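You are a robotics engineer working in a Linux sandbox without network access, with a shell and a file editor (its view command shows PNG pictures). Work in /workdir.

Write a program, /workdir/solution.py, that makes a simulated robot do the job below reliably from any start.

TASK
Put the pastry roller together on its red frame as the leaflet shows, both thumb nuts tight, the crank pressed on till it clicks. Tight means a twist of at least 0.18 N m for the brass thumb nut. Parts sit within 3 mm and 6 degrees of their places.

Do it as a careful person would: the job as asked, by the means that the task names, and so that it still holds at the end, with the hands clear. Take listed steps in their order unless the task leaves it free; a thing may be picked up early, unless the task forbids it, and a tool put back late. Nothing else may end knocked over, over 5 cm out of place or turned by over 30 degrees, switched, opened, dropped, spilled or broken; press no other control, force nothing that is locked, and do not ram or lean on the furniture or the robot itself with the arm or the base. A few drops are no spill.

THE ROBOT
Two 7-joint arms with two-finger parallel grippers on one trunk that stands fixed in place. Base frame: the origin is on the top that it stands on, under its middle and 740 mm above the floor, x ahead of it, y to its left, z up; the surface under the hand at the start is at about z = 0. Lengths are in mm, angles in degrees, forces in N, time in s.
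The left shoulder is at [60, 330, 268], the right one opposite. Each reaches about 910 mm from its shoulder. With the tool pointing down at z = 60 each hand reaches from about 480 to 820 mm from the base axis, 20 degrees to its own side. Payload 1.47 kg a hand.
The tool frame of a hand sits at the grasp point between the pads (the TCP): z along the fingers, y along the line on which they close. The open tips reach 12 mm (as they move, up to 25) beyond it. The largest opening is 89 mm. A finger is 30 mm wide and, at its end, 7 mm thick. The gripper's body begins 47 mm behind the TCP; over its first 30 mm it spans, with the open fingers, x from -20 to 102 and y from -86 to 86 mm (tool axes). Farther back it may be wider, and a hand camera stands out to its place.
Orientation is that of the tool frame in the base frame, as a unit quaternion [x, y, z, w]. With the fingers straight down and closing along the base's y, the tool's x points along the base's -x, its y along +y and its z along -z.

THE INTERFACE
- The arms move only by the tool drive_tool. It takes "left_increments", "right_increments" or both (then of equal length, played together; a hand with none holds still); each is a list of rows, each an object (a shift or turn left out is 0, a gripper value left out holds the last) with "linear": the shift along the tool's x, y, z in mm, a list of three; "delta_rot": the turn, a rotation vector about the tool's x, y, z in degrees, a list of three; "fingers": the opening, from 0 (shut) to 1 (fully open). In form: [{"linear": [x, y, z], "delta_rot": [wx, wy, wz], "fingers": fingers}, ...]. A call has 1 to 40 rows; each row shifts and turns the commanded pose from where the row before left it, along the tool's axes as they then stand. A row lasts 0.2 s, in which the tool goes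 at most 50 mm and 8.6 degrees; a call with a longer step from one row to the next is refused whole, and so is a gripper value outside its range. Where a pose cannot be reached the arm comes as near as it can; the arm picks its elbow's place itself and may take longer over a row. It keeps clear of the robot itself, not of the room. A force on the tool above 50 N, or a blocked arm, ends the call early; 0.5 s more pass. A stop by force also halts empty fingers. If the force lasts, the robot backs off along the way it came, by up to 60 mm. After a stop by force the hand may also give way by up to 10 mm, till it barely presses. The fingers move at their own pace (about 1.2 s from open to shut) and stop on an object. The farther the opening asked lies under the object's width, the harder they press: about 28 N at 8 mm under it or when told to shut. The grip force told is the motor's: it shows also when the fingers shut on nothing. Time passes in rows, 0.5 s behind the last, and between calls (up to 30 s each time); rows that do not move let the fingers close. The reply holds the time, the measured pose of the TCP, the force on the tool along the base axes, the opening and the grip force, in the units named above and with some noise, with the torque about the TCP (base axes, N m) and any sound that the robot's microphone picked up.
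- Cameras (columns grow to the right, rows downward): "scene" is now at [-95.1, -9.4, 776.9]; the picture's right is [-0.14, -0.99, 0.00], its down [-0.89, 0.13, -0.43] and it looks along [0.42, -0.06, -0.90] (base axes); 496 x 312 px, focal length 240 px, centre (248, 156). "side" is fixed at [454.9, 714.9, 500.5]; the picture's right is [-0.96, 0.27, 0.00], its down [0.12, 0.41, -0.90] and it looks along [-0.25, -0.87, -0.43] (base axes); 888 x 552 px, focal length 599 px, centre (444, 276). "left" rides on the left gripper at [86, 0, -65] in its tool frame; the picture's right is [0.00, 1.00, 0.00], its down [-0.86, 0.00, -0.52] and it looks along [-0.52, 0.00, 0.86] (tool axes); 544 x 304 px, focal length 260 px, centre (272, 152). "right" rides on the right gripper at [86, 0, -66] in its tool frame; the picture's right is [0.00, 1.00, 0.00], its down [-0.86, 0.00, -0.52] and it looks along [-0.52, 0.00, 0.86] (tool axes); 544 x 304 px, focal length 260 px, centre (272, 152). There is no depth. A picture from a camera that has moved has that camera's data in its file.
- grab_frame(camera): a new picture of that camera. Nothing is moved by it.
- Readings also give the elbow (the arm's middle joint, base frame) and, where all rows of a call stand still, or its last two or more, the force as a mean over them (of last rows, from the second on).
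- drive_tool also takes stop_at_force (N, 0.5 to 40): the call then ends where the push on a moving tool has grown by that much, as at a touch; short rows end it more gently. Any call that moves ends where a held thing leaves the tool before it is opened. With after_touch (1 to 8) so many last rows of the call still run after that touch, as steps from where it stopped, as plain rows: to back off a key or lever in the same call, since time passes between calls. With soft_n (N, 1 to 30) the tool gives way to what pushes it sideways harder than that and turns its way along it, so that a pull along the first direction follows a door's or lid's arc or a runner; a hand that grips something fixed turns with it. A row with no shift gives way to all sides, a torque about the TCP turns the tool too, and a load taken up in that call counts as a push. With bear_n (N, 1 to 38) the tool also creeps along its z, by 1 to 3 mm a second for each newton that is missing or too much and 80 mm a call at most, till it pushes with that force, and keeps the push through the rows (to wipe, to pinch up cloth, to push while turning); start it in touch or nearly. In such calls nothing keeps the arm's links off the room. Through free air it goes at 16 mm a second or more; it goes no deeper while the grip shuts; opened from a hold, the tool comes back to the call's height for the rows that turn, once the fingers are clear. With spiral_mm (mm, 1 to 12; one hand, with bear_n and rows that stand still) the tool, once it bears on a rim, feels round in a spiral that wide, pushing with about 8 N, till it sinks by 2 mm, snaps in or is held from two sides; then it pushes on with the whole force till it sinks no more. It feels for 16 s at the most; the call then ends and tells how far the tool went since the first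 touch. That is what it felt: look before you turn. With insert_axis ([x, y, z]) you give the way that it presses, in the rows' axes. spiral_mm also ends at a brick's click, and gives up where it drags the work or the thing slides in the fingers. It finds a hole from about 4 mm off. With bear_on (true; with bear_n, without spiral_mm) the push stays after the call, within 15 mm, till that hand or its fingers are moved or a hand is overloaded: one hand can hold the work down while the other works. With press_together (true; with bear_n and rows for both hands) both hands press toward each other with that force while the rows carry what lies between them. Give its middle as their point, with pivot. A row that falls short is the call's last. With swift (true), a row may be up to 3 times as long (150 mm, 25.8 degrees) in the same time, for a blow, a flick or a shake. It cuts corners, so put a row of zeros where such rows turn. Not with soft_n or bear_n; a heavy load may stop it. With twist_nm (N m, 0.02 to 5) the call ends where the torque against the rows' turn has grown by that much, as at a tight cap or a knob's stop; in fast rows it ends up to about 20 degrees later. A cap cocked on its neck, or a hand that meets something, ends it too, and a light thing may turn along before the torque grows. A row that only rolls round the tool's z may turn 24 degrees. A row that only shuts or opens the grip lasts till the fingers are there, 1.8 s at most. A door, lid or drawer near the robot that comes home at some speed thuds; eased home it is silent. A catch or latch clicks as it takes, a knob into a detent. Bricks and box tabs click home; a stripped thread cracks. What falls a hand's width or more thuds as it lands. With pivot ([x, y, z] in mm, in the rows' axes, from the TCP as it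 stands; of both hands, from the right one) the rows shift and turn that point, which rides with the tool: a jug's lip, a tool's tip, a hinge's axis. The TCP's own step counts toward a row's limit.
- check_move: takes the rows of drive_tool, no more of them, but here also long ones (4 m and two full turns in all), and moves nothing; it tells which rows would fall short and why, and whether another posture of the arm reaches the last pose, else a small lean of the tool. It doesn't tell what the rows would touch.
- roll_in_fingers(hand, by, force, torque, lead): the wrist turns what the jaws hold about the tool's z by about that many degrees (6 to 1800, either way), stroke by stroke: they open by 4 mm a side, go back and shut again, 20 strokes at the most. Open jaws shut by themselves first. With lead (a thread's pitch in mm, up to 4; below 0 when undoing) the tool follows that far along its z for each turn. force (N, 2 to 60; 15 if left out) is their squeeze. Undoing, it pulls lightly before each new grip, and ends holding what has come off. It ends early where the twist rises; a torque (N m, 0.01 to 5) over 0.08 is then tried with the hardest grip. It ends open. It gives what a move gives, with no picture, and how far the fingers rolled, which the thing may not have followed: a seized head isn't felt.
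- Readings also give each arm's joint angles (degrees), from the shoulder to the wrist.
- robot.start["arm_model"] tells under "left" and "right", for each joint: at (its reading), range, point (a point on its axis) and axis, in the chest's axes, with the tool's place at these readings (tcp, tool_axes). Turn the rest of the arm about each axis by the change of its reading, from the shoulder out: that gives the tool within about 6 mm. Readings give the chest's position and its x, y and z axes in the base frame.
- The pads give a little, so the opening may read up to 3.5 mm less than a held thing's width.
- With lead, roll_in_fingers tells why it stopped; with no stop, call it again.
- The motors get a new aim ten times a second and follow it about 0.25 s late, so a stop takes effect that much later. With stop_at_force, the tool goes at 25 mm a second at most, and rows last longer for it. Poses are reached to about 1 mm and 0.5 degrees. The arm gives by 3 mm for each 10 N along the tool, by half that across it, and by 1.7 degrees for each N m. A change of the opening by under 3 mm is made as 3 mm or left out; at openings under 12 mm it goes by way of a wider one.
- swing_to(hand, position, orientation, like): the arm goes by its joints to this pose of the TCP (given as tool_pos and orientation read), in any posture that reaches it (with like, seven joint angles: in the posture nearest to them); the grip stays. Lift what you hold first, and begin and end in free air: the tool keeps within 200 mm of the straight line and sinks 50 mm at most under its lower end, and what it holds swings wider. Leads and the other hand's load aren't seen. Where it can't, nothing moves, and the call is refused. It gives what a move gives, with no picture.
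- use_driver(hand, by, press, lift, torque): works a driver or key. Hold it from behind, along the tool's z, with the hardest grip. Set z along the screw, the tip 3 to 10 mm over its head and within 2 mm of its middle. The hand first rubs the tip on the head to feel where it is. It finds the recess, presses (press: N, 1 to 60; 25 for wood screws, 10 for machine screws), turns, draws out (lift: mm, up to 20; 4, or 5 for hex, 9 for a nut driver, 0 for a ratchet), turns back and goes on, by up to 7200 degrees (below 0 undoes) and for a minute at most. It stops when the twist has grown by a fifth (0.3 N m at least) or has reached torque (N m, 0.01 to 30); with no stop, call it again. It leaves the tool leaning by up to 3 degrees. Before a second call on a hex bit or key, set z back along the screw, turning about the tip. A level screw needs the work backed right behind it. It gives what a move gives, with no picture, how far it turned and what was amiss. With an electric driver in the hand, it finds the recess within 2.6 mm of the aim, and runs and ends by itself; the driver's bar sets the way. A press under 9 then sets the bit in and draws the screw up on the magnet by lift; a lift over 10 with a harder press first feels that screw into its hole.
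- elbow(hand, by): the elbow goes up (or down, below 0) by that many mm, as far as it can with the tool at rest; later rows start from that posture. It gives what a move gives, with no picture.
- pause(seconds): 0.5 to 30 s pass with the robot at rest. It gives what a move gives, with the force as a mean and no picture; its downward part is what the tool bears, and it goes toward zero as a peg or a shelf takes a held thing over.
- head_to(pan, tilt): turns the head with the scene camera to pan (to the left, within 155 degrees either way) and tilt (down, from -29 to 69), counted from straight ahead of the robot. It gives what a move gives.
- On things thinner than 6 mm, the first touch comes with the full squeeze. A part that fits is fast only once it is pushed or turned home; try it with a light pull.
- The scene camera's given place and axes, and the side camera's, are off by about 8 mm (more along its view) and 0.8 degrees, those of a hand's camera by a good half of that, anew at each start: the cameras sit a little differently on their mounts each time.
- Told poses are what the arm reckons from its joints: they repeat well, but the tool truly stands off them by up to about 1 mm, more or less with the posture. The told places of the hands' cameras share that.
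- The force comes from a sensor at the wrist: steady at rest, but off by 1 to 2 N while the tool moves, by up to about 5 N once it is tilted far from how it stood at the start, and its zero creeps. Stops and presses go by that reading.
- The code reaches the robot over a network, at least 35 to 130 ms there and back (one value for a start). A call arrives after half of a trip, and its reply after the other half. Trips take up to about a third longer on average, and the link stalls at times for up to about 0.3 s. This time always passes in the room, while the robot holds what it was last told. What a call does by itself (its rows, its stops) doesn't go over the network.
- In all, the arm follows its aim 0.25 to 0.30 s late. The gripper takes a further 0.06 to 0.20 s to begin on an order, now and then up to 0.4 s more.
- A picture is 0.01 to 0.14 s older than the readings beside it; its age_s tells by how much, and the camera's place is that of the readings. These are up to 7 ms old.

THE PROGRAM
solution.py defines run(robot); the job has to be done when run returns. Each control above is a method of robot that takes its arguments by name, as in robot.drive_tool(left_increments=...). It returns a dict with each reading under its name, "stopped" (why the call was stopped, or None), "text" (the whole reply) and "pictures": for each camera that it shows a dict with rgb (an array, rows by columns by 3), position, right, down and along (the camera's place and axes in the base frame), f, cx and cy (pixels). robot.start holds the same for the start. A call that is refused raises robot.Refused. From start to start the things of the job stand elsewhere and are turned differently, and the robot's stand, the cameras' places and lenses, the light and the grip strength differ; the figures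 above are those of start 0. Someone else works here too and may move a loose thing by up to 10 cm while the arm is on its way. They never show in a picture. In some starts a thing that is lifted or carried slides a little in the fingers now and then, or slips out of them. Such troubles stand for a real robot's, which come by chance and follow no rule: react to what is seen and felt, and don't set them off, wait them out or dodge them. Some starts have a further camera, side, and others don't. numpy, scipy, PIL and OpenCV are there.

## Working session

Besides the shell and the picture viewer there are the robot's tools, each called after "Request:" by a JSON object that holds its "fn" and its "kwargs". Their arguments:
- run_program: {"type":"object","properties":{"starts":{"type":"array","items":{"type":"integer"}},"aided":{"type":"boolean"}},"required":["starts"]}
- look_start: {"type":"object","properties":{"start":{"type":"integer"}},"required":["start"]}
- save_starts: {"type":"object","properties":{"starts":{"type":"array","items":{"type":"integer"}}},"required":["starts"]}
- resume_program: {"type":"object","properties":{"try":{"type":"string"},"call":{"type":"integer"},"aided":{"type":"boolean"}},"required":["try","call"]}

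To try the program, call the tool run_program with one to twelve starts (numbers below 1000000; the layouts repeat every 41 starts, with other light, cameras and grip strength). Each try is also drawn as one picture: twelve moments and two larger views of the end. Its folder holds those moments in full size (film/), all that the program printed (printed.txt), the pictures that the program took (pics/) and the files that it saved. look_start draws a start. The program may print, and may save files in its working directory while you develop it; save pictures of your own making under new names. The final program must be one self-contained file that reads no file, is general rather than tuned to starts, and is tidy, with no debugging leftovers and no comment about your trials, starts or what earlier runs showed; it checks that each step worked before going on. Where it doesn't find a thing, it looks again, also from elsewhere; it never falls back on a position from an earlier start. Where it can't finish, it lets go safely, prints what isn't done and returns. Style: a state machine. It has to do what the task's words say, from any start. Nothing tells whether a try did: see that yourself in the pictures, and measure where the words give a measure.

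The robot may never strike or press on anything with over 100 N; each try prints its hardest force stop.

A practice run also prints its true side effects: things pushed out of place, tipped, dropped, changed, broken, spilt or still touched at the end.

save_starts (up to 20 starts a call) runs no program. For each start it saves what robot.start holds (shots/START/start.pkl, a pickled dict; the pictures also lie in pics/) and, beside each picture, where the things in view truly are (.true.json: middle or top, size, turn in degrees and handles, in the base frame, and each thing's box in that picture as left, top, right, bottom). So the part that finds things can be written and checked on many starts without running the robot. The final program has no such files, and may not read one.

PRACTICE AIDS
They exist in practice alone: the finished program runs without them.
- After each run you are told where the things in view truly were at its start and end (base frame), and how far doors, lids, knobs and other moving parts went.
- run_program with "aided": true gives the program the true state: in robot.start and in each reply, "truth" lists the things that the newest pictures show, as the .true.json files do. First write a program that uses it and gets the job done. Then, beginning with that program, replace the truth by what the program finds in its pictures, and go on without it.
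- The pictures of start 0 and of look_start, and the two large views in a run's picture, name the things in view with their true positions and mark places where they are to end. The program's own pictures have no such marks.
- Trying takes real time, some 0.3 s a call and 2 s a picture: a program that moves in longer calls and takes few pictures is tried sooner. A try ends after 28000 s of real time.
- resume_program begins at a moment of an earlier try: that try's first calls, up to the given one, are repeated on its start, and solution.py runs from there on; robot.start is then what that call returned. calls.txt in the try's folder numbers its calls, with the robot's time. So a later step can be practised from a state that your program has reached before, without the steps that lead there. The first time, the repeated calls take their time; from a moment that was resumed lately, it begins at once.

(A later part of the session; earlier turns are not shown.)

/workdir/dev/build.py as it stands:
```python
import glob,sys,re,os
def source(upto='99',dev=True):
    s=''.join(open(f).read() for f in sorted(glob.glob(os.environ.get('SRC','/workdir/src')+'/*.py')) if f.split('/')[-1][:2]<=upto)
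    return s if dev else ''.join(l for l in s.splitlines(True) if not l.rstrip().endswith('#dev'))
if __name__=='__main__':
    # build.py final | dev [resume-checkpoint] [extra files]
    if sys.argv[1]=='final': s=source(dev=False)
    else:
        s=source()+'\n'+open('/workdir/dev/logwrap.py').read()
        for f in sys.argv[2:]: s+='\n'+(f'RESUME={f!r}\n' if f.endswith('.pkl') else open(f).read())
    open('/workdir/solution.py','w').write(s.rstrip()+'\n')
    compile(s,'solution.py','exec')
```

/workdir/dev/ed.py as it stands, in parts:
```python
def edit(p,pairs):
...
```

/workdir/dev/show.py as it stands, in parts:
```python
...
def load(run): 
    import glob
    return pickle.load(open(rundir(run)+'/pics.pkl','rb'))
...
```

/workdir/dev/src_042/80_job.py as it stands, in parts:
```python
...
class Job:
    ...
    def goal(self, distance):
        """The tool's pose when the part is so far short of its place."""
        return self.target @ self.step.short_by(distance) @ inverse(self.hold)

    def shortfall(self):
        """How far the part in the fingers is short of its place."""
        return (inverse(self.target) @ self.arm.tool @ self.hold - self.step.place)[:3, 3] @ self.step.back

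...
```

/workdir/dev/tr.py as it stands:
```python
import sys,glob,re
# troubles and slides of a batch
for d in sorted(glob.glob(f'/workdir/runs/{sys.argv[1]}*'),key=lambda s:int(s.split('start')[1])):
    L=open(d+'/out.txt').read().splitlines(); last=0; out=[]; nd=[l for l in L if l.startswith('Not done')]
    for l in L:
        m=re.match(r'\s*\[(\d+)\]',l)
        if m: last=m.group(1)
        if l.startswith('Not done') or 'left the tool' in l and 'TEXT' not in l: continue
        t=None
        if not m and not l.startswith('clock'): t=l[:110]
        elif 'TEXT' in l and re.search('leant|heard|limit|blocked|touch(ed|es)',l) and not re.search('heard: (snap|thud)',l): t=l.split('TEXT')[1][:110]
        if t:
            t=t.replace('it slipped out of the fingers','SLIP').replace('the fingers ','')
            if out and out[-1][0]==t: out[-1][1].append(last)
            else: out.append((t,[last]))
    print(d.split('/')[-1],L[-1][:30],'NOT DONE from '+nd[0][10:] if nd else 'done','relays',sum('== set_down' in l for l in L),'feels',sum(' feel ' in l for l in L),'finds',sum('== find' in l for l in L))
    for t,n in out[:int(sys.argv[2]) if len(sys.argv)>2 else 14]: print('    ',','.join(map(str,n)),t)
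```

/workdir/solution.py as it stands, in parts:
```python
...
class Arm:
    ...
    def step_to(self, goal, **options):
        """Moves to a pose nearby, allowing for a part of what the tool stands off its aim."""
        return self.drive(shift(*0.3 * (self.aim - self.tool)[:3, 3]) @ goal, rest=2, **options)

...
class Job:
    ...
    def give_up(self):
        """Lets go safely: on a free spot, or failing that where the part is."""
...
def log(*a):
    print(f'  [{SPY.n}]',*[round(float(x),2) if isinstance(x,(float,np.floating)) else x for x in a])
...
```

Request:
{"fn": "run_program", "kwargs": {"starts": [123,124,125,126,127,129,130,131,132,133,134,135], "aided": true}}

```text
start 123: the program ran to its end; ended at 1214 s after 631 calls; force stops 0; side effects: none; picture: runs/042_start123/film.png
truly, at the start (base frame, mm): bearing block middle [266.0, 285.0, 15.0], turned 63.0 degrees; bearing block middle [434.0, 80.0, 15.0], turned -17.0 degrees; roller spacer middle [401.0, -126.0, 5.0], turned 155.0 degrees; bearing block middle [150.0, -175.0, 15.0], turned 127.0 degrees; bearing block middle [165.0, 166.0, 15.0], turned 44.0 degrees; roller spacer middle [146.0, -51.0, 5.0], turned -49.0 degrees; wooden drive roller middle [320.0, -207.0, 18.0], turned -79.0 degrees; white top roller middle [362.0, -294.0, 18.0], turned -82.0 degrees; roller bridge middle [314.0, 134.0, 12.0], turned -176.0 degrees; feed chute middle [161.0, -287.0, 9.0], turned -87.0 degrees; brass thumb nut middle [94.0, 30.0, 9.0], turned -5.0 degrees; brass thumb nut middle [394.0, 12.0, 9.0], turned 163.0 degrees; roller crank middle [371.0, -379.0, 10.0], turned 15.0 degrees; pink tiffin tier middle [275.0, -560.0, 15.0], turned 0.0 degrees; pastry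 roller leaflet middle [568.0, -67.0, 133.0], turned -90.0 degrees; blue tiffin lid middle [275.0, -688.0, 14.0], turned 0.0 degrees
truly, at the end (base frame, mm): bearing block middle [290.0, -130.0, 70.0], turned 90.0 degrees; bearing block middle [290.0, 11.0, 70.0], turned 90.0 degrees; roller spacer middle [291.0, 10.0, 89.0], turned -90.0 degrees; bearing block middle [291.0, -130.0, 109.0], turned -90.0 degrees; roller spacer middle [290.0, -130.0, 89.0], turned 90.0 degrees; wooden drive roller middle [290.0, -67.0, 80.0], turned -180.0 degrees; white top roller middle [291.0, -60.0, 118.0], turned 0.0 degrees; roller bridge middle [291.0, -60.0, 136.0], turned -90.0 degrees; feed chute middle [234.0, -61.0, 102.0], turned 90.0 degrees; brass thumb nut middle [310.0, -130.0, 157.0], turned -34.0 degrees; brass thumb nut middle [270.0, 10.0, 157.0], turned 146.0 degrees; roller crank middle [289.0, -176.0, 54.0], turned 180.0 degrees; stamp spring middle [340.0, 612.0, 11.0], turned -90.0 degrees; blue tiffin lid middle [275.0, -688.0, 14.0], turned 0.0 degrees; stamp spring middle [340.0, 540.0, 11.0], turned -90.0 degrees; green stamp button middle [400.0, 612.0, 10.0], turned -90.0 degrees
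[628] t=1207 == withdraw (crank)
  [629] travel right [ 300. -700.  330.] 207
clock 1213.7 real 2559 cpu 115

start 124: the program ran to its end; ended at 1192 s after 601 calls; force stops 0; side effects: none; picture: runs/042_start124/film.png
truly, at the start (base frame, mm): bearing block middle [204.0, 18.0, 15.0], turned 146.0 degrees; bearing block middle [301.0, 177.0, 15.0], turned 15.0 degrees; roller spacer middle [458.0, -81.0, 5.0], turned 179.0 degrees; bearing block middle [88.0, 213.0, 15.0], turned -140.0 degrees; bearing block middle [171.0, 204.0, 15.0], turned 123.0 degrees; roller spacer middle [236.0, 303.0, 5.0], turned -79.0 degrees; wooden drive roller middle [285.0, -159.0, 18.0], turned -89.0 degrees; white top roller middle [380.0, -233.0, 18.0], turned -93.0 degrees; roller bridge middle [439.0, 80.0, 12.0], turned -76.0 degrees; feed chute middle [194.0, -274.0, 9.0], turned 92.0 degrees; brass thumb nut middle [379.0, 341.0, 9.0], turned 140.0 degrees; brass thumb nut middle [511.0, 288.0, 9.0], turned 18.0 degrees; roller crank middle [417.0, -314.0, 10.0], turned -14.0 degrees; pastry roller leaflet middle [607.0, -11.0, 133.0], turned -91.0 degrees; pink tiffin tier middle [325.0, -510.0, 15.0], turned 0.0 degrees; green tiffin tier middle [145.0, -510.0, 15.0], turned 0.0 degrees
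truly, at the end (base frame, mm): bearing block middle [341.0, 60.0, 70.0], turned 90.0 degrees; bearing block middle [340.0, -80.0, 70.0], turned -90.0 degrees; roller spacer middle [340.0, 60.0, 89.0], turned -90.0 degrees; bearing block middle [340.0, -80.0, 109.0], turned 90.0 degrees; bearing block middle [340.0, 60.0, 109.0], turned 90.0 degrees; roller spacer middle [340.0, -80.0, 89.0], turned 90.0 degrees; wooden drive roller middle [341.0, -18.0, 79.0], turned -180.0 degrees; white top roller middle [341.0, -10.0, 118.0], turned 0.0 degrees; roller bridge middle [340.0, -10.0, 136.0], turned 90.0 degrees; feed chute middle [285.0, -10.0, 102.0], turned 90.0 degrees; brass thumb nut middle [360.0, -80.0, 157.0], turned 43.0 degrees; brass thumb nut middle [320.0, 60.0, 157.0], turned -131.0 degrees; roller crank middle [339.0, -126.0, 54.0], turned -180.0 degrees; stamp spring middle [390.0, 590.0, 11.0], turned -90.0 degrees; blue tiffin lid middle [325.0, -638.0, 14.0], turned 0.0 degrees; stamp spring middle [390.0, 662.0, 11.0], turned -90.0 degrees
[598] t=1185 == withdraw (crank)
  [599] travel right [ 300. -700.  330.] 207
clock 1192.0 real 2417 cpu 87

start 125: the program ran to its end; ended at 1043 s after 525 calls; force stops 0; side effects: none; picture: runs/042_start125/film.png
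truly, at the start (base frame, mm): bearing block middle [154.0, -195.0, 15.0], turned -41.0 degrees; bearing block middle [160.0, -102.0, 15.0], turned -127.0 degrees; roller spacer middle [466.0, -312.0, 5.0], turned 62.0 degrees; bearing block middle [205.0, -423.0, 15.0], turned -19.0 degrees; bearing block middle [181.0, 69.0, 15.0], turned -90.0 degrees; roller spacer middle [294.0, -84.0, 5.0], turned -16.0 degrees; wooden drive roller middle [361.0, -410.0, 18.0], turned -95.0 degrees; white top roller middle [358.0, -485.0, 18.0], turned -93.0 degrees; roller bridge middle [406.0, -71.0, 12.0], turned 139.0 degrees; feed chute middle [154.0, -530.0, 9.0], turned -99.0 degrees; brass thumb nut middle [159.0, -260.0, 9.0], turned -121.0 degrees; brass thumb nut middle [543.0, 75.0, 9.0], turned -157.0 degrees; roller crank middle [415.0, -576.0, 10.0], turned -15.0 degrees; pastry roller leaflet middle [622.0, -263.0, 133.0], turned -91.0 degrees
truly, at the end (base frame, mm): bearing block middle [341.0, -190.0, 109.0], turned -90.0 degrees; bearing block middle [340.0, -330.0, 70.0], turned -90.0 degrees; roller spacer middle [340.0, -330.0, 89.0], turned -90.0 degrees; bearing block middle [340.0, -330.0, 109.0], turned 90.0 degrees; bearing block middle [340.0, -189.0, 70.0], turned -90.0 degrees; roller spacer middle [340.0, -190.0, 89.0], turned -90.0 degrees; wooden drive roller middle [340.0, -268.0, 79.0], turned 180.0 degrees; white top roller middle [341.0, -260.0, 118.0], turned 0.0 degrees; roller bridge middle [340.0, -260.0, 136.0], turned 90.0 degrees; feed chute middle [284.0, -260.0, 102.0], turned 90.0 degrees; brass thumb nut middle [360.0, -330.0, 157.0], turned -26.0 degrees; brass thumb nut middle [320.0, -190.0, 157.0], turned -35.0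 degrees; roller crank middle [338.0, -376.0, 54.0], turned 180.0 degrees; stamp spring middle [390.0, 412.0, 11.0], turned -90.0 degrees; pink tiffin tier middle [325.0, -760.0, 15.0], turned 0.0 degrees; stamp spring middle [390.0, 340.0, 11.0], turned -90.0 degrees
[523] t=1039 == withdraw (crank)
  [524] travel right [ 300. -700.  330.] 207
clock 1043.0 real 2163 cpu 79

start 126: the program ran to its end; ended at 1115 s after 547 calls; force stops 0; side effects: none; picture: runs/042_start126/film.png
truly, at the start (base frame, mm): bearing block middle [249.0, -206.0, 15.0], turned 116.0 degrees; bearing block middle [352.0, -115.0, 15.0], turned 89.0 degrees; roller spacer middle [188.0, -415.0, 5.0], turned 85.0 degrees; bearing block middle [219.0, -43.0, 15.0], turned 63.0 degrees; bearing block middle [433.0, -294.0, 15.0], turned -115.0 degrees; roller spacer middle [138.0, -249.0, 5.0], turned -178.0 degrees; wooden drive roller middle [335.0, -510.0, 18.0], turned -79.0 degrees; white top roller middle [407.0, -596.0, 18.0], turned -96.0 degrees; roller bridge middle [466.0, -176.0, 12.0], turned -90.0 degrees; feed chute middle [97.0, -622.0, 9.0], turned 54.0 degrees; brass thumb nut middle [561.0, -96.0, 9.0], turned 106.0 degrees; brass thumb nut middle [289.0, -148.0, 9.0], turned 26.0 degrees; roller crank middle [335.0, -693.0, 10.0], turned 2.0 degrees; yellow stamp shell middle [360.0, 70.0, 17.0], turned -90.0 degrees; green stamp shell middle [440.0, 70.0, 17.0], turned -100.0 degrees; green tiffin tier middle [145.0, -860.0, 15.0], turned 0.0 degrees
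truly, at the end (base frame, mm): bearing block middle [339.0, -430.0, 109.0], turned 90.0 degrees; bearing block middle [339.0, -290.0, 70.0], turned 90.0 degrees; roller spacer middle [340.0, -290.0, 89.0], turned -91.0 degrees; bearing block middle [339.0, -430.0, 70.0], turned -90.0 degrees; bearing block middle [339.0, -290.0, 109.0], turned -90.0 degrees; roller spacer middle [340.0, -430.0, 89.0], turned 91.0 degrees; wooden drive roller middle [339.0, -368.0, 79.0], turned 180.0 degrees; white top roller middle [340.0, -360.0, 118.0], turned 180.0 degrees; roller bridge middle [340.0, -360.0, 136.0], turned 90.0 degrees; feed chute middle [284.0, -360.0, 102.0], turned -90.0 degrees; brass thumb nut middle [320.0, -290.0, 157.0], turned 33.0 degrees; brass thumb nut middle [360.0, -430.0, 157.0], turned 101.0 degrees; roller crank middle [337.0, -476.0, 54.0], turned 180.0 degrees; stamp spring middle [390.0, 312.0, 11.0], turned -90.0 degrees; green stamp plunger middle [280.0, 410.0, 34.0], turned -78.0 degrees; stamp spring middle [390.0, 240.0, 11.0], turned -90.0 degrees
[545] t=1111 == withdraw (crank)
  [546] travel right [ 300. -700.  330.] 207
clock 1114.8 real 2382 cpu 68

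start 127: the program ran to its end; ended at 1043 s after 481 calls; force stops 0; side effects: none; picture: runs/042_start127/film.png
truly, at the start (base frame, mm): bearing block middle [172.0, -44.0, 15.0], turned -2.0 degrees; bearing block middle [194.0, -128.0, 15.0], turned -112.0 degrees; roller spacer middle [457.0, 123.0, 5.0], turned 55.0 degrees; bearing block middle [440.0, 28.0, 15.0], turned -137.0 degrees; bearing block middle [163.0, 43.0, 15.0], turned -143.0 degrees; roller spacer middle [469.0, -59.0, 5.0], turned 49.0 degrees; wooden drive roller middle [346.0, -194.0, 18.0], turned -87.0 degrees; white top roller middle [400.0, -283.0, 18.0], turned -86.0 degrees; roller bridge middle [141.0, 193.0, 12.0], turned -107.0 degrees; feed chute middle [228.0, -330.0, 9.0], turned 20.0 degrees; brass thumb nut middle [280.0, 180.0, 9.0], turned -97.0 degrees; brass thumb nut middle [259.0, 274.0, 9.0], turned -45.0 degrees; roller crank middle [455.0, -373.0, 10.0], turned 14.0 degrees; pastry roller leaflet middle [623.0, -39.0, 133.0], turned -91.0 degrees; pink tiffin tier middle [325.0, -560.0, 15.0], turned 0.0 degrees
truly, at the end (base frame, mm): bearing block middle [341.0, -130.0, 70.0], turned -90.0 degrees; bearing block middle [339.0, 10.0, 109.0], turned -90.0 degrees; roller spacer middle [340.0, -130.0, 89.0], turned -90.0 degrees; bearing block middle [340.0, 10.0, 70.0], turned -90.0 degrees; bearing block middle [339.0, -130.0, 109.0], turned -90.0 degrees; roller spacer middle [340.0, 10.0, 89.0], turned -90.0 degrees; wooden drive roller middle [340.0, -67.0, 79.0], turned -180.0 degrees; white top roller middle [339.0, -60.0, 118.0], turned 0.0 degrees; roller bridge middle [340.0, -61.0, 136.0], turned -90.0 degrees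; feed chute middle [284.0, -60.0, 102.0], turned 90.0 degrees; brass thumb nut middle [320.0, 10.0, 157.0], turned -146.0 degrees; brass thumb nut middle [360.0, -130.0, 157.0], turned -135.0 degrees; roller crank middle [339.0, -176.0, 54.0], turned -180.0 degrees; blue tiffin lid middle [325.0, -688.0, 14.0], turned 0.0 degrees; stamp spring middle [390.0, 612.0, 11.0], turned -90.0 degrees; stamp spring middle [390.0, 540.0, 11.0], turned -90.0 degrees
[478] t=1036 == withdraw (crank)
  [479] travel right [ 300. -700.  330.] 207
clock 1043.0 real 2166 cpu 85

start 129: the program ran to its end; ended at 1104 s after 536 calls; force stops 0; side effects: none; picture: runs/042_start129/film.png
truly, at the start (base frame, mm): bearing block middle [183.0, -203.0, 15.0], turned 65.0 degrees; bearing block middle [395.0, 217.0, 15.0], turned 14.0 degrees; roller spacer middle [418.0, 4.0, 5.0], turned 17.0 degrees; bearing block middle [153.0, 130.0, 15.0], turned -166.0 degrees; bearing block middle [219.0, 80.0, 15.0], turned -117.0 degrees; roller spacer middle [488.0, -2.0, 5.0], turned 174.0 degrees; wooden drive roller middle [377.0, -210.0, 18.0], turned -90.0 degrees; white top roller middle [358.0, -293.0, 18.0], turned -74.0 degrees; roller bridge middle [468.0, 243.0, 12.0], turned -97.0 degrees; feed chute middle [146.0, -99.0, 9.0], turned 100.0 degrees; brass thumb nut middle [208.0, 214.0, 9.0], turned -162.0 degrees; brass thumb nut middle [233.0, 140.0, 9.0], turned -130.0 degrees; roller crank middle [319.0, -392.0, 10.0], turned 15.0 degrees; pastry roller leaflet middle [622.0, -71.0, 133.0], turned -89.0 degrees; pink tiffin tier middle [325.0, -560.0, 15.0], turned 0.0 degrees; green tiffin tier middle [145.0, -560.0, 15.0], turned 0.0 degrees
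truly, at the end (base frame, mm): bearing block middle [340.0, -130.0, 109.0], turned 90.0 degrees; bearing block middle [341.0, -130.0, 70.0], turned 90.0 degrees; roller spacer middle [340.0, -130.0, 89.0], turned 89.0 degrees; bearing block middle [341.0, 10.0, 109.0], turned -90.0 degrees; bearing block middle [340.0, 10.0, 70.0], turned -90.0 degrees; roller spacer middle [340.0, 10.0, 89.0], turned 90.0 degrees; wooden drive roller middle [341.0, -67.0, 80.0], turned -180.0 degrees; white top roller middle [341.0, -60.0, 118.0], turned 0.0 degrees; roller bridge middle [340.0, -60.0, 136.0], turned -90.0 degrees; feed chute middle [284.0, -60.0, 102.0], turned 90.0 degrees; brass thumb nut middle [360.0, -130.0, 157.0], turned 134.0 degrees; brass thumb nut middle [320.0, 10.0, 157.0], turned -151.0 degrees; roller crank middle [343.0, -176.0, 54.0], turned 0.0 degrees; blue tiffin lid middle [325.0, -688.0, 14.0], turned 0.0 degrees; green stamp plunger middle [280.0, 710.0, 34.0], turned -78.0 degrees; orange stamp plunger middle [360.0, 710.0, 34.0], turned -70.0 degrees
[533] t=1098 == withdraw (crank)
  [534] travel right [ 300. -700.  330.] 207
clock 1104.2 real 2275 cpu 85

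start 130: the program ran to its end; ended at 1197 s after 576 calls; force stops 0; side effects: none; picture: runs/042_start130/film.png
truly, at the start (base frame, mm): bearing block middle [308.0, 179.0, 15.0], turned -6.0 degrees; bearing block middle [153.0, 188.0, 15.0], turned -179.0 degrees; roller spacer middle [433.0, -147.0, 5.0], turned 161.0 degrees; bearing block middle [213.0, -82.0, 15.0], turned -178.0 degrees; bearing block middle [417.0, -39.0, 15.0], turned 40.0 degrees; roller spacer middle [544.0, 197.0, 5.0], turned 173.0 degrees; wooden drive roller middle [392.0, -234.0, 18.0], turned -96.0 degrees; white top roller middle [399.0, -302.0, 18.0], turned -86.0 degrees; roller bridge middle [463.0, 150.0, 12.0], turned 92.0 degrees; feed chute middle [119.0, -170.0, 9.0], turned -79.0 degrees; brass thumb nut middle [335.0, 72.0, 9.0], turned -174.0 degrees; brass thumb nut middle [421.0, 19.0, 9.0], turned -114.0 degrees; roller crank middle [491.0, -388.0, 10.0], turned -18.0 degrees; yellow tiffin tier middle [145.0, -700.0, 15.0], turned 0.0 degrees; blue tiffin lid middle [325.0, -688.0, 14.0], turned 0.0 degrees; pastry roller leaflet middle [624.0, -74.0, 133.0], turned -91.0 degrees
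truly, at the end (base frame, mm): bearing block middle [340.0, -130.0, 70.0], turned -90.0 degrees; bearing block middle [341.0, -130.0, 109.0], turned -90.0 degrees; roller spacer middle [340.0, -130.0, 89.0], turned -90.0 degrees; bearing block middle [340.0, 10.0, 109.0], turned 90.0 degrees; bearing block middle [339.0, 10.0, 70.0], turned 90.0 degrees; roller spacer middle [340.0, 10.0, 89.0], turned -90.0 degrees; wooden drive roller middle [340.0, -68.0, 79.0], turned -180.0 degrees; white top roller middle [341.0, -60.0, 118.0], turned 0.0 degrees; roller bridge middle [340.0, -60.0, 136.0], turned 90.0 degrees; feed chute middle [284.0, -60.0, 102.0], turned -90.0 degrees; brass thumb nut middle [360.0, -130.0, 157.0], turned -137.0 degrees; brass thumb nut middle [320.0, 10.0, 157.0], turned 36.0 degrees; roller crank middle [338.0, -176.0, 54.0], turned -180.0 degrees; blue tiffin lid middle [325.0, -688.0, 14.0], turned 0.0 degrees; stamp spring middle [390.0, 612.0, 11.0], turned -90.0 degrees; orange stamp plunger middle [360.0, 710.0, 34.0], turned -70.0 degrees
[573] t=1191 == withdraw (crank)
  [574] travel right [ 300. -700.  330.] 207
clock 1196.6 real 2344 cpu 87

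start 131: the program ran to its end; ended at 1105 s after 553 calls; force stops 0; side effects: none; picture: runs/042_start131/film.png
truly, at the start (base frame, mm): bearing block middle [173.0, 1.0, 15.0], turned -12.0 degrees; bearing block middle [477.0, 295.0, 15.0], turned -117.0 degrees; roller spacer middle [456.0, 21.0, 5.0], turned 162.0 degrees; bearing block middle [220.0, -75.0, 15.0], turned 3.0 degrees; bearing block middle [109.0, 149.0, 15.0], turned 136.0 degrees; roller spacer middle [202.0, 158.0, 5.0], turned 43.0 degrees; wooden drive roller middle [393.0, -169.0, 18.0], turned -90.0 degrees; white top roller middle [406.0, -232.0, 18.0], turned -98.0 degrees; roller bridge middle [335.0, 260.0, 12.0], turned 36.0 degrees; feed chute middle [116.0, -226.0, 9.0], turned 171.0 degrees; brass thumb nut middle [260.0, 146.0, 9.0], turned -83.0 degrees; brass thumb nut middle [179.0, 238.0, 9.0], turned 102.0 degrees; roller crank middle [448.0, -331.0, 10.0], turned -5.0 degrees; pastry roller leaflet middle [604.0, -8.0, 133.0], turned -91.0 degrees; pink tiffin tier middle [325.0, -510.0, 15.0], turned 0.0 degrees; green tiffin tier middle [145.0, -510.0, 15.0], turned 0.0 degrees
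truly, at the end (base frame, mm): bearing block middle [340.0, -80.0, 70.0], turned -90.0 degrees; bearing block middle [341.0, 60.0, 70.0], turned -90.0 degrees; roller spacer middle [340.0, 60.0, 89.0], turned 90.0 degrees; bearing block middle [340.0, -80.0, 109.0], turned 90.0 degrees; bearing block middle [340.0, 60.0, 109.0], turned 90.0 degrees; roller spacer middle [340.0, -80.0, 89.0], turned 90.0 degrees; wooden drive roller middle [341.0, -18.0, 79.0], turned 180.0 degrees; white top roller middle [341.0, -10.0, 118.0], turned 0.0 degrees; roller bridge middle [339.0, -10.0, 136.0], turned -90.0 degrees; feed chute middle [285.0, -10.0, 102.0], turned 90.0 degrees; brass thumb nut middle [320.0, 60.0, 157.0], turned -165.0 degrees; brass thumb nut middle [360.0, -80.0, 157.0], turned 54.0 degrees; roller crank middle [339.0, -126.0, 54.0], turned 180.0 degrees; stamp spring middle [390.0, 590.0, 11.0], turned -90.0 degrees; blue tiffin lid middle [325.0, -638.0, 14.0], turned 0.0 degrees; stamp spring middle [390.0, 518.0, 11.0], turned -90.0 degrees
[550] t=1098 == withdraw (crank)
  [551] travel right [ 300. -700.  330.] 207
clock 1105.0 real 2252 cpu 89

start 132: the program ran to its end; ended at 1276 s after 639 calls; force stops 0; side effects: none; picture: runs/042_start132/film.png
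truly, at the start (base frame, mm): bearing block middle [127.0, -35.0, 15.0], turned 2.0 degrees; bearing block middle [372.0, 76.0, 15.0], turned 76.0 degrees; roller spacer middle [447.0, -83.0, 5.0], turned 124.0 degrees; bearing block middle [298.0, 100.0, 15.0], turned 180.0 degrees; bearing block middle [211.0, 83.0, 15.0], turned 39.0 degrees; roller spacer middle [428.0, 26.0, 5.0], turned 173.0 degrees; wooden drive roller middle [332.0, -204.0, 18.0], turned -77.0 degrees; white top roller middle [390.0, -305.0, 18.0], turned -94.0 degrees; roller bridge middle [385.0, 279.0, 12.0], turned 173.0 degrees; feed chute middle [122.0, -190.0, 9.0], turned -35.0 degrees; brass thumb nut middle [180.0, 168.0, 9.0], turned 167.0 degrees; brass thumb nut middle [166.0, 220.0, 9.0], turned -98.0 degrees; roller crank middle [335.0, -389.0, 10.0], turned 10.0 degrees; pastry roller leaflet middle [605.0, -102.0, 133.0], turned -86.0 degrees
truly, at the end (base frame, mm): bearing block middle [339.0, 10.0, 109.0], turned -90.0 degrees; bearing block middle [339.0, -130.0, 109.0], turned -90.0 degrees; roller spacer middle [340.0, 10.0, 89.0], turned 90.0 degrees; bearing block middle [340.0, 10.0, 70.0], turned 90.0 degrees; bearing block middle [340.0, -130.0, 70.0], turned 90.0 degrees; roller spacer middle [340.0, -130.0, 89.0], turned 90.0 degrees; wooden drive roller middle [340.0, -68.0, 79.0], turned 180.0 degrees; white top roller middle [340.0, -60.0, 118.0], turned 0.0 degrees; roller bridge middle [340.0, -61.0, 136.0], turned 90.0 degrees; feed chute middle [283.0, -60.0, 102.0], turned 90.0 degrees; brass thumb nut middle [320.0, 10.0, 157.0], turned 54.0 degrees; brass thumb nut middle [360.0, -130.0, 157.0], turned -102.0 degrees; roller crank middle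 [339.0, -176.0, 54.0], turned 180.0 degrees; blue tiffin lid middle [325.0, -688.0, 14.0], turned 0.0 degrees; stamp spring middle [390.0, 612.0, 11.0], turned -90.0 degrees; stamp spring middle [390.0, 540.0, 11.0], turned -90.0 degrees
[636] t=1270 == withdraw (crank)
  [637] travel right [ 300. -700.  330.] 207
clock 1275.6 real 2564 cpu 106

start 133: the program ran to its end; ended at 1204 s after 603 calls; force stops 0; side effects: none; picture: runs/042_start133/film.png
truly, at the start (base frame, mm): bearing block middle [172.0, 239.0, 15.0], turned 8.0 degrees; bearing block middle [87.0, 8.0, 15.0], turned -151.0 degrees; roller spacer middle [300.0, 72.0, 5.0], turned 69.0 degrees; bearing block middle [394.0, -170.0, 15.0], turned -3.0 degrees; bearing block middle [149.0, 18.0, 15.0], turned 41.0 degrees; roller spacer middle [81.0, 122.0, 5.0], turned 167.0 degrees; wooden drive roller middle [333.0, -257.0, 18.0], turned -74.0 degrees; white top roller middle [353.0, -346.0, 18.0], turned -85.0 degrees; roller bridge middle [475.0, 195.0, 12.0], turned 8.0 degrees; feed chute middle [98.0, -177.0, 9.0], turned 153.0 degrees; brass thumb nut middle [148.0, -72.0, 9.0], turned -90.0 degrees; brass thumb nut middle [339.0, 11.0, 9.0], turned 173.0 degrees; roller crank middle [238.0, -444.0, 10.0], turned 14.0 degrees; pastry roller leaflet middle [563.0, -147.0, 133.0], turned -91.0 degrees; pink tiffin tier middle [275.0, -610.0, 15.0], turned 0.0 degrees
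truly, at the end (base frame, mm): bearing block middle [291.0, -40.0, 109.0], turned 90.0 degrees; bearing block middle [291.0, -180.0, 109.0], turned -90.0 degrees; roller spacer middle [290.0, -40.0, 89.0], turned 91.0 degrees; bearing block middle [291.0, -40.0, 70.0], turned -90.0 degrees; bearing block middle [291.0, -180.0, 70.0], turned 90.0 degrees; roller spacer middle [291.0, -180.0, 89.0], turned 90.0 degrees; wooden drive roller middle [291.0, -118.0, 80.0], turned -180.0 degrees; white top roller middle [290.0, -110.0, 118.0], turned 0.0 degrees; roller bridge middle [291.0, -110.0, 136.0], turned 90.0 degrees; feed chute middle [233.0, -110.0, 102.0], turned -90.0 degrees; brass thumb nut middle [270.0, -40.0, 157.0], turned -98.0 degrees; brass thumb nut middle [310.0, -180.0, 157.0], turned -20.0 degrees; roller crank middle [298.0, -226.0, 54.0], turned 0.0 degrees; stamp spring middle [340.0, 562.0, 11.0], turned -90.0 degrees; stamp spring middle [340.0, 490.0, 11.0], turned -90.0 degrees; blue tiffin lid middle [275.0, -738.0, 14.0], turned 0.0 degrees
[600] t=1197 == withdraw (crank)
  [601] travel right [ 300. -700.  330.] 207
clock 1203.9 real 2458 cpu 93

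start 134: the program ran to its end; ended at 1037 s after 539 calls; force stops 0; side effects: none; picture: runs/042_start134/film.png
truly, at the start (base frame, mm): bearing block middle [210.0, -385.0, 15.0], turned 129.0 degrees; bearing block middle [394.0, -85.0, 15.0], turned -148.0 degrees; roller spacer middle [311.0, -129.0, 5.0], turned -77.0 degrees; bearing block middle [60.0, -148.0, 15.0], turned 20.0 degrees; bearing block middle [480.0, -144.0, 15.0], turned 166.0 degrees; roller spacer middle [457.0, -322.0, 5.0], turned -50.0 degrees; wooden drive roller middle [386.0, -415.0, 18.0], turned -99.0 degrees; white top roller middle [416.0, -485.0, 18.0], turned -92.0 degrees; roller bridge middle [483.0, 65.0, 12.0], turned -15.0 degrees; feed chute middle [189.0, -494.0, 9.0], turned -3.0 degrees; brass thumb nut middle [130.0, 49.0, 9.0], turned 46.0 degrees; brass thumb nut middle [246.0, -102.0, 9.0], turned 126.0 degrees; roller crank middle [387.0, -560.0, 10.0], turned 11.0 degrees; pastry roller leaflet middle [619.0, -260.0, 133.0], turned -90.0 degrees; yellow stamp shell middle [360.0, 170.0, 17.0], turned -90.0 degrees; green stamp shell middle [440.0, 170.0, 17.0], turned -100.0 degrees
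truly, at the end (base frame, mm): bearing block middle [340.0, -189.0, 109.0], turned -90.0 degrees; bearing block middle [340.0, -330.0, 70.0], turned -90.0 degrees; roller spacer middle [341.0, -330.0, 89.0], turned 90.0 degrees; bearing block middle [340.0, -330.0, 109.0], turned 90.0 degrees; bearing block middle [339.0, -190.0, 70.0], turned 90.0 degrees; roller spacer middle [340.0, -189.0, 89.0], turned -90.0 degrees; wooden drive roller middle [340.0, -268.0, 79.0], turned -180.0 degrees; white top roller middle [340.0, -260.0, 118.0], turned 0.0 degrees; roller bridge middle [340.0, -260.0, 136.0], turned -90.0 degrees; feed chute middle [284.0, -260.0, 102.0], turned 90.0 degrees; brass thumb nut middle [360.0, -330.0, 157.0], turned -3.0 degrees; brass thumb nut middle [320.0, -190.0, 157.0], turned 24.0 degrees; roller crank middle [338.0, -376.0, 54.0], turned 180.0 degrees; pink tiffin tier middle [325.0, -760.0, 15.0], turned 0.0 degrees; green stamp plunger middle [280.0, 510.0, 34.0], turned -78.0 degrees; orange stamp plunger middle [360.0, 510.0, 34.0], turned -70.0 degrees
[537] t=1034 == withdraw (crank)
  [538] travel right [ 300. -700.  330.] 207
clock 1037.3 real 2250 cpu 80

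start 135: the program ran to its end; ended at 1042 s after 477 calls; force stops 0; side effects: none; picture: runs/042_start135/film.png
truly, at the start (base frame, mm): bearing block middle [454.0, -163.0, 15.0], turned 76.0 degrees; bearing block middle [232.0, 96.0, 15.0], turned 118.0 degrees; roller spacer middle [534.0, 271.0, 5.0], turned -20.0 degrees; bearing block middle [220.0, 220.0, 15.0], turned -6.0 degrees; bearing block middle [367.0, 300.0, 15.0], turned -38.0 degrees; roller spacer middle [308.0, 108.0, 5.0], turned 42.0 degrees; wooden drive roller middle [385.0, -240.0, 18.0], turned -88.0 degrees; white top roller middle [336.0, -300.0, 18.0], turned -90.0 degrees; roller bridge middle [441.0, 149.0, 12.0], turned -92.0 degrees; feed chute middle [177.0, -210.0, 9.0], turned -80.0 degrees; brass thumb nut middle [135.0, 134.0, 9.0], turned -177.0 degrees; brass thumb nut middle [271.0, 217.0, 9.0], turned -82.0 degrees; roller crank middle [461.0, -373.0, 10.0], turned 17.0 degrees; pastry roller leaflet middle [600.0, -42.0, 133.0], turned -90.0 degrees; pink tiffin tier middle [325.0, -560.0, 15.0], turned 0.0 degrees; blue tiffin lid middle [325.0, -688.0, 14.0], turned 0.0 degrees
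truly, at the end (base frame, mm): bearing block middle [341.0, 10.0, 109.0], turned 90.0 degrees; bearing block middle [341.0, 10.0, 70.0], turned 90.0 degrees; roller spacer middle [340.0, -130.0, 89.0], turned 90.0 degrees; bearing block middle [341.0, -130.0, 109.0], turned -90.0 degrees; bearing block middle [340.0, -130.0, 70.0], turned 90.0 degrees; roller spacer middle [340.0, 10.0, 89.0], turned -90.0 degrees; wooden drive roller middle [341.0, -68.0, 79.0], turned -180.0 degrees; white top roller middle [341.0, -60.0, 118.0], turned 0.0 degrees; roller bridge middle [340.0, -60.0, 136.0], turned -90.0 degrees; feed chute middle [284.0, -60.0, 102.0], turned -90.0 degrees; brass thumb nut middle [360.0, -130.0, 157.0], turned -172.0 degrees; brass thumb nut middle [320.0, 10.0, 157.0], turned -99.0 degrees; roller crank middle [339.0, -176.0, 54.0], turned 180.0 degrees; blue tiffin lid middle [325.0, -688.0, 14.0], turned 0.0 degrees; stamp spring middle [390.0, 612.0, 11.0], turned -90.0 degrees; stamp spring middle [390.0, 540.0, 11.0], turned -90.0 degrees
[474] t=1036 == withdraw (crank)
  [475] travel right [ 300. -700.  330.] 207
clock 1042.0 real 2227 cpu 74
```

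```bash
cd /workdir; python3 dev/tr.py 042 20; grep -c Traceback runs/042*/out.txt; grep "on frame" runs/042_start123/out.txt | cut -c1-140
```

```text
042_start123 clock 1213.7 real 2559 cpu 115 done relays 4 feels 1 finds 3
     185 right spacer: SLIP
     398 left thumb nut: SLIP
     557 chute: SLIP
042_start124 clock 1192.0 real 2417 cpu 87 done relays 4 feels 0 finds 2
     57 lower left bearing block: SLIP
     282 upper left bearing block: SLIP
042_start125 clock 1043.0 real 2163 cpu 79 done relays 3 feels 1 finds 0
042_start126 clock 1114.8 real 2382 cpu 68 done relays 4 feels 0 finds 2
     156 left spacer: SLIP
     237 right spacer: SLIP
042_start127 clock 1043.0 real 2166 cpu 85 done relays 1 feels 1 finds 0
042_start129 clock 1104.2 real 2275 cpu 85 done relays 3 feels 1 finds 0
042_start130 clock 1196.6 real 2344 cpu 87 done relays 4 feels 0 finds 1
042_start131 clock 1105.0 real 2252 cpu 89 done relays 4 feels 1 finds 0
042_start132 clock 1275.6 real 2564 cpu 106 done relays 4 feels 2 finds 3
     283 upper right bearing block: SLIP
     367 white roller: SLIP
042_start133 clock 1203.9 real 2458 cpu 93 done relays 5 feels 0 finds 1
     60 lower left bearing block: SLIP
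042_start134 clock 1037.3 real 2250 cpu 80 done relays 3 feels 0 finds 1
     62 lower left bearing block: SLIP
042_start135 clock 1042.0 real 2227 cpu 74 done relays 0 feels 2 finds 0
runs/042_start123/out.txt:0
runs/042_start124/out.txt:0
runs/042_start125/out.txt:0
runs/042_start126/out.txt:0
runs/042_start127/out.txt:0
runs/042_start129/out.txt:0
runs/042_start130/out.txt:0
runs/042_start131/out.txt:0
runs/042_start132/out.txt:0
runs/042_start133/out.txt:0
runs/042_start134/out.txt:0
runs/042_start135/out.txt:0
  [73] on frame -1.12 [-0.21  0.17 -1.12 -0.13  0.    0.66] [0.94 0.97 0.85 0.95 0.86]
  [104] on frame -0.75 [-0.34  0.24 -0.75 -0.16 -0.1   0.1 ] [0.83 0.93 0.82 0.94 0.32]
  [139] on frame -0.51 [-0.47 -0.26 -0.45 -0.38 -0.    0.  ] [0.87 0.9  0.74 0.91 0.71]
  [170] on frame -0.28 [-0.41  0.71 -0.28 -0.42 -0.02  0.19] [0.74 0.92 0.7  0.94 0.21]
  [229] on frame 1.47 [ 0.19 -0.07  1.47  0.19 -0.15 -0.33] [0.76 0.91 0.77 0.95 0.24]
  [261] on frame -0.27 [-0.2   0.48 -0.27 -0.05 -0.27 -0.35] [0.89 0.94 0.73 0.94 0.7 ]
  [318] on frame 0.39 [0.03 0.84 0.39 0.1  0.1  0.01] [0.84 0.88 0.72 0.97 0.63]
  [353] on frame -0.26 [ 0.65  0.8  -0.26  0.53  0.   -0.08] [0.92 0.93 0.86 0.9  0.97]
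  [383] on frame -0.42 [ 0.04  0.53 -0.42  0.22 -0.14  0.06] [0.88 0.89 0.86 0.97 0.92]
  [463] on frame -0.46 [-0.63  0.26 -0.46 -0.05 -0.13 -0.  ] [0.87 0.87 0.88 1.   0.88]
  [521] on frame -2.6 [-0.33  0.87 -2.6  -0.35 -0.15 -0.  ] [0.72 0.67 0.77 1.   0.87]
  [598] on frame -0.41 [-0.18 -0.23 -0.41 -0.16  0.26 -0.26] [0.88 0.93 0.69 1.   1.  ]
  [628] on frame -2.24 [-0.18  2.17 -0.45 -0.16  0.54  0.1 ] [0.9  0.94 0.74 0.66 0.86]
```

View /workdir/runs/042_start123/film.png

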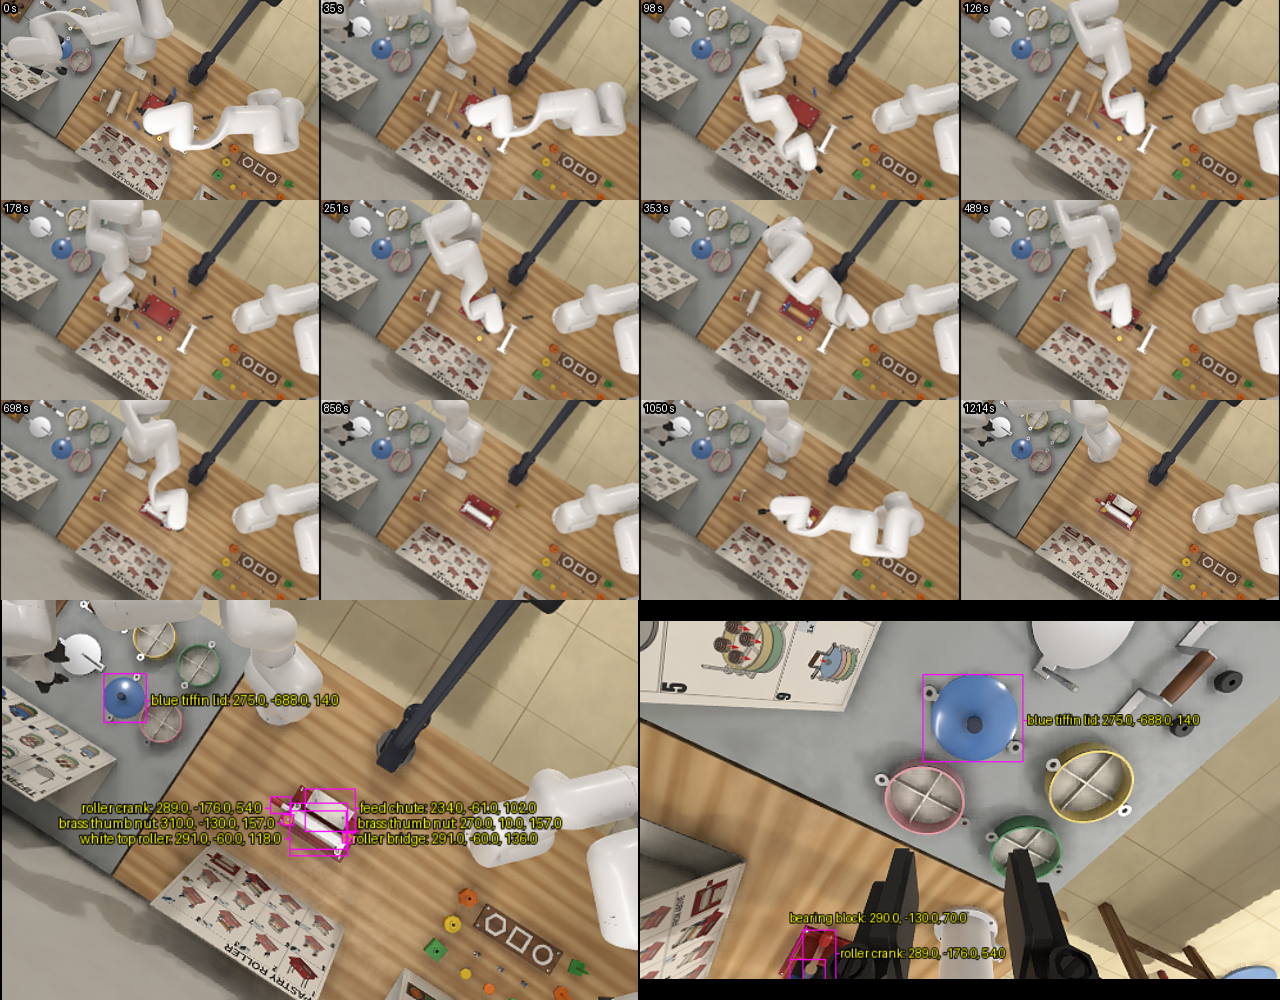

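```bash
cd /workdir; python3 - <<'EOF'
import pickle
L=pickle.load(open('runs/042_start123/log.pkl','rb'))
last=None
for n,name,kw,rd,t in L:
    tr=rd.get('truth')
    if tr:
        items=tr if isinstance(tr,list) else tr.get('things',tr)
        for x in items:
            if 'bearing' in str(x.get('name')) and x.get('middle') and x['middle'][2]>100 and x['middle'][1]>0 and abs(x['middle'][0]-290)<5: last=(n,x['middle'])
print(last,len(L))
EOF
cat > src/00_head.py <<'EOF'
"""Assembles the pastry roller on its red frame, step by step as its leaflet shows.

The hand cameras find the frame and the parts by fitting models of them to their pictures.  A state
machine (Job) then takes each part through these states:

    choose -> approach -> grasp -> offer -> lower, screw or press -> withdraw_from_part -> inspect

A part that lies awkwardly is first set down elsewhere or shoved into the open, and one that has
slipped or been moved is looked for anew.  Any trouble leads to recover, and in the end to give_up.

Lengths are in mm, angles in degrees and forces in N.  A pose is a 4 x 4 matrix.
"""
import contextlib
import functools
import itertools
import math

import cv2
import numpy as np
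from scipy.spatial.transform import Rotation

EOF
python3 dev/build.py final; python3 dev/lint.py; grep -n "log(\|#dev\|checkpoint\|truth\|print(" solution.py; sed -n 1,30p solution.py; grep -n -A3 "def sink" solution.py | head; sed -n '/def sink/,/def push/p;/def feel/,/def work_on/p' solution.py
```

```text
None 631
unused attrs {'contrast', 'offsets'}
undefined set()
2187 lines
504:        red, green, blue = np.log(cv2.GaussianBlur(self.rgb.astype(np.float32), (0, 0), 0.7) + 8).transpose(2, 0, 1)
1011:def footprint(points):
1119:        apart = distances_to(footprint(carry(thing.place, thing.kind.cloud)))
1120:        known = self.bare | grown(footprint(np.vstack([self.cloud(), STANDS_CLOUD])), 2)
1138:        self.bare |= grown(footprint(self.cloud()), 2)
1165:        room = distances_to(~self.bare | footprint(self.cloud()))[::4, ::4]
1558:                print(f"{self.step.label}: {trouble}")
1562:            print(f"Not done: {step.label}")
"""Assembles the pastry roller on its red frame, step by step as its leaflet shows.

The hand cameras find the frame and the parts by fitting models of them to their pictures.  A state
machine (Job) then takes each part through these states:

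    choose -> approach -> grasp -> offer -> lower, screw or press -> withdraw_from_part -> inspect

A part that lies awkwardly is first set down elsewhere or shoved into the open, and one that has
slipped or been moved is looked for anew.  Any trouble leads to recover, and in the end to give_up.

Lengths are in mm, angles in degrees and forces in N.  A pose is a 4 x 4 matrix.
"""
import contextlib
import functools
import itertools
import math

import cv2
import numpy as np
from scipy.spatial.transform import Rotation


# ---------------------------------------------------------------- poses

X, Y, Z = np.eye(3)


def pose(position=(0, 0, 0), turn=None):
    matrix = np.eye(4)
    matrix[:3, 3] = position
2005:    def sink(self, end):
2006-        """Moves the part on till it is so far short of its place; False if it meets something."""
2007-        mouth = self.step.entry - 22
2008-        for distance, stride in ((max(mouth, end), 2), (min(end + 6, mouth), 5), (end, 2)):
    def sink(self, end):
        """Moves the part on till it is so far short of its place; False if it meets something."""
        mouth = self.step.entry - 22
        for distance, stride in ((max(mouth, end), 2), (min(end + 6, mouth), 5), (end, 2)):
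            if end <= distance < self.shortfall() - 1:
                free = self.arm.step_to(self.goal(distance), stride=stride, stop_at_force=6)
                if not free:
                    return False
        return True

    def push(self, force, **options):
    def feel(self, force=5):
        """Feels round for the holes; True if the part went on."""
        arm, before = self.arm, self.shortfall()
        self.push(force, spiral_mm=4)
        self.target = shift(*(arm.tool - self.goal(self.shortfall()))[:3, 3]) @ self.target
        return self.shortfall() < before - 1.5 and norm((self.target - self.room.frame)[:3, 3]) < 7

    def work_on(self, end, enough):
```

```bash
cd /workdir; python3 - <<'EOF'
import pickle
L=pickle.load(open('runs/042_start123/log.pkl','rb'))
for n,name,kw,rd,t in L:
    tr=rd.get('truth')
    if tr and n in (261,318,353,383): print(n,str([x for x in tr if 'bearing' in str(x)])[:900]); print()
EOF
```

```text
261 [{'name': 'bearing block', 'centre': [290.0, -130.0, 70.0], 'size': [15.0, 55.0, 30.0], 'yaw': 90.0, 'tilt': 0, 'foot_top_z': [55.0, 85.0]}, {'name': 'bearing block', 'centre': [290.0, 11.0, 70.0], 'size': [15.0, 55.0, 30.0], 'yaw': 90.0, 'tilt': 0, 'foot_top_z': [55.0, 85.0]}, {'name': 'bearing block', 'centre': [150.0, -175.0, 15.0], 'size': [15.0, 55.0, 30.0], 'yaw': 127.0, 'tilt': 0, 'foot_top_z': [0.0, 30.0]}, {'name': 'bearing block', 'centre': [290.0, 10.0, 109.0], 'size': [15.0, 55.0, 30.0], 'yaw': -90.0, 'tilt': 0, 'foot_top_z': [94.0, 124.0]}]

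318 [{'name': 'bearing block', 'centre': [290.0, -130.0, 70.0], 'size': [15.0, 55.0, 30.0], 'yaw': 90.0, 'tilt': 0, 'foot_top_z': [55.0, 85.0]}, {'name': 'bearing block', 'centre': [290.0, 11.0, 70.0], 'size': [15.0, 55.0, 30.0], 'yaw': 90.0, 'tilt': 0, 'foot_top_z': [55.0, 85.0]}, {'name': 'bearing block', 'centre': [290.0, -130.0, 109.0], 'size': [15.0, 55.0, 30.0], 'yaw': -90.0, 'tilt': 0, 'foot_top_z': [94.0, 124.0]}, {'name': 'bearing block', 'centre': [290.0, 10.0, 109.0], 'size': [15.0, 55.0, 30.0], 'yaw': -90.0, 'tilt': 0, 'foot_top_z': [94.0, 124.0]}]

353 [{'name': 'bearing block', 'centre': [290.0, -130.0, 70.0], 'size': [15.0, 55.0, 30.0], 'yaw': 90.0, 'tilt': 0, 'foot_top_z': [55.0, 85.0]}, {'name': 'bearing block', 'centre': [290.0, 11.0, 70.0], 'size': [15.0, 55.0, 30.0], 'yaw': 90.0, 'tilt': 0, 'foot_top_z': [55.0, 85.0]}, {'name': 'bearing block', 'centre': [291.0, -130.0, 109.0], 'size': [15.0, 55.0, 30.0], 'yaw': -90.0, 'tilt': 0, 'foot_top_z': [94.0, 124.0]}, {'name': 'bearing block', 'centre': [291.0, 10.0, 109.0], 'size': [15.0, 55.0, 30.0], 'yaw': -90.0, 'tilt': 0, 'foot_top_z': [94.0, 124.0]}]

383 [{'name': 'bearing block', 'centre': [290.0, -130.0, 70.0], 'size': [15.0, 55.0, 30.0], 'yaw': 90.0, 'tilt': 0, 'foot_top_z': [55.0, 85.0]}, {'name': 'bearing block', 'centre': [290.0, 11.0, 70.0], 'size': [15.0, 55.0, 30.0], 'yaw': 90.0, 'tilt': 0, 'foot_top_z': [55.0, 85.0]}, {'name': 'bearing block', 'centre': [291.0, -130.0, 109.0], 'size': [15.0, 55.0, 30.0], 'yaw': -90.0, 'tilt': 0, 'foot_top_z': [94.0, 124.0]}, {'name': 'bearing block', 'centre': [291.0, 10.0, 109.0], 'size': [15.0, 55.0, 30.0], 'yaw': -90.0, 'tilt': 0, 'foot_top_z': [94.0, 124.0]}]
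```

```bash
cd /workdir; cat > /tmp/e.py <<'EOF'
exec(open('/workdir/dev/ed.py').read())
edit('80_job.py',[
(('            if end <= distance < self.shortfall() - 1:','        return True\n\n    def push'),'''            ahead = end <= distance < self.shortfall() - 1
            if ahead and not self.arm.step_to(self.goal(distance), stride=stride, stop_at_force=6):
                log("sink", self.shortfall(), (self.arm.tool - self.goal(self.shortfall()))[:2, 3], self.arm.force, self.arm.torque)  #dev
                return False
'''),
])
EOF
python3 /tmp/e.py; python3 dev/build.py final; python3 dev/lint.py; sed -n '/def sink/,/def push/p' solution.py; cp -r src dev/src_043; cp solution.py dev/final_043.py; md5sum solution.py
```

```text
unused attrs {'offsets', 'contrast'}
undefined set()
2186 lines
    def sink(self, end):
        """Moves the part on till it is so far short of its place; False if it meets something."""
        mouth = self.step.entry - 22
        for distance, stride in ((max(mouth, end), 2), (min(end + 6, mouth), 5), (end, 2)):
            ahead = end <= distance < self.shortfall() - 1
            if ahead and not self.arm.step_to(self.goal(distance), stride=stride, stop_at_force=6):
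                return False
        return True

    def push(self, force, **options):
d581f318a621983ec7d616a896778f27  solution.py
```

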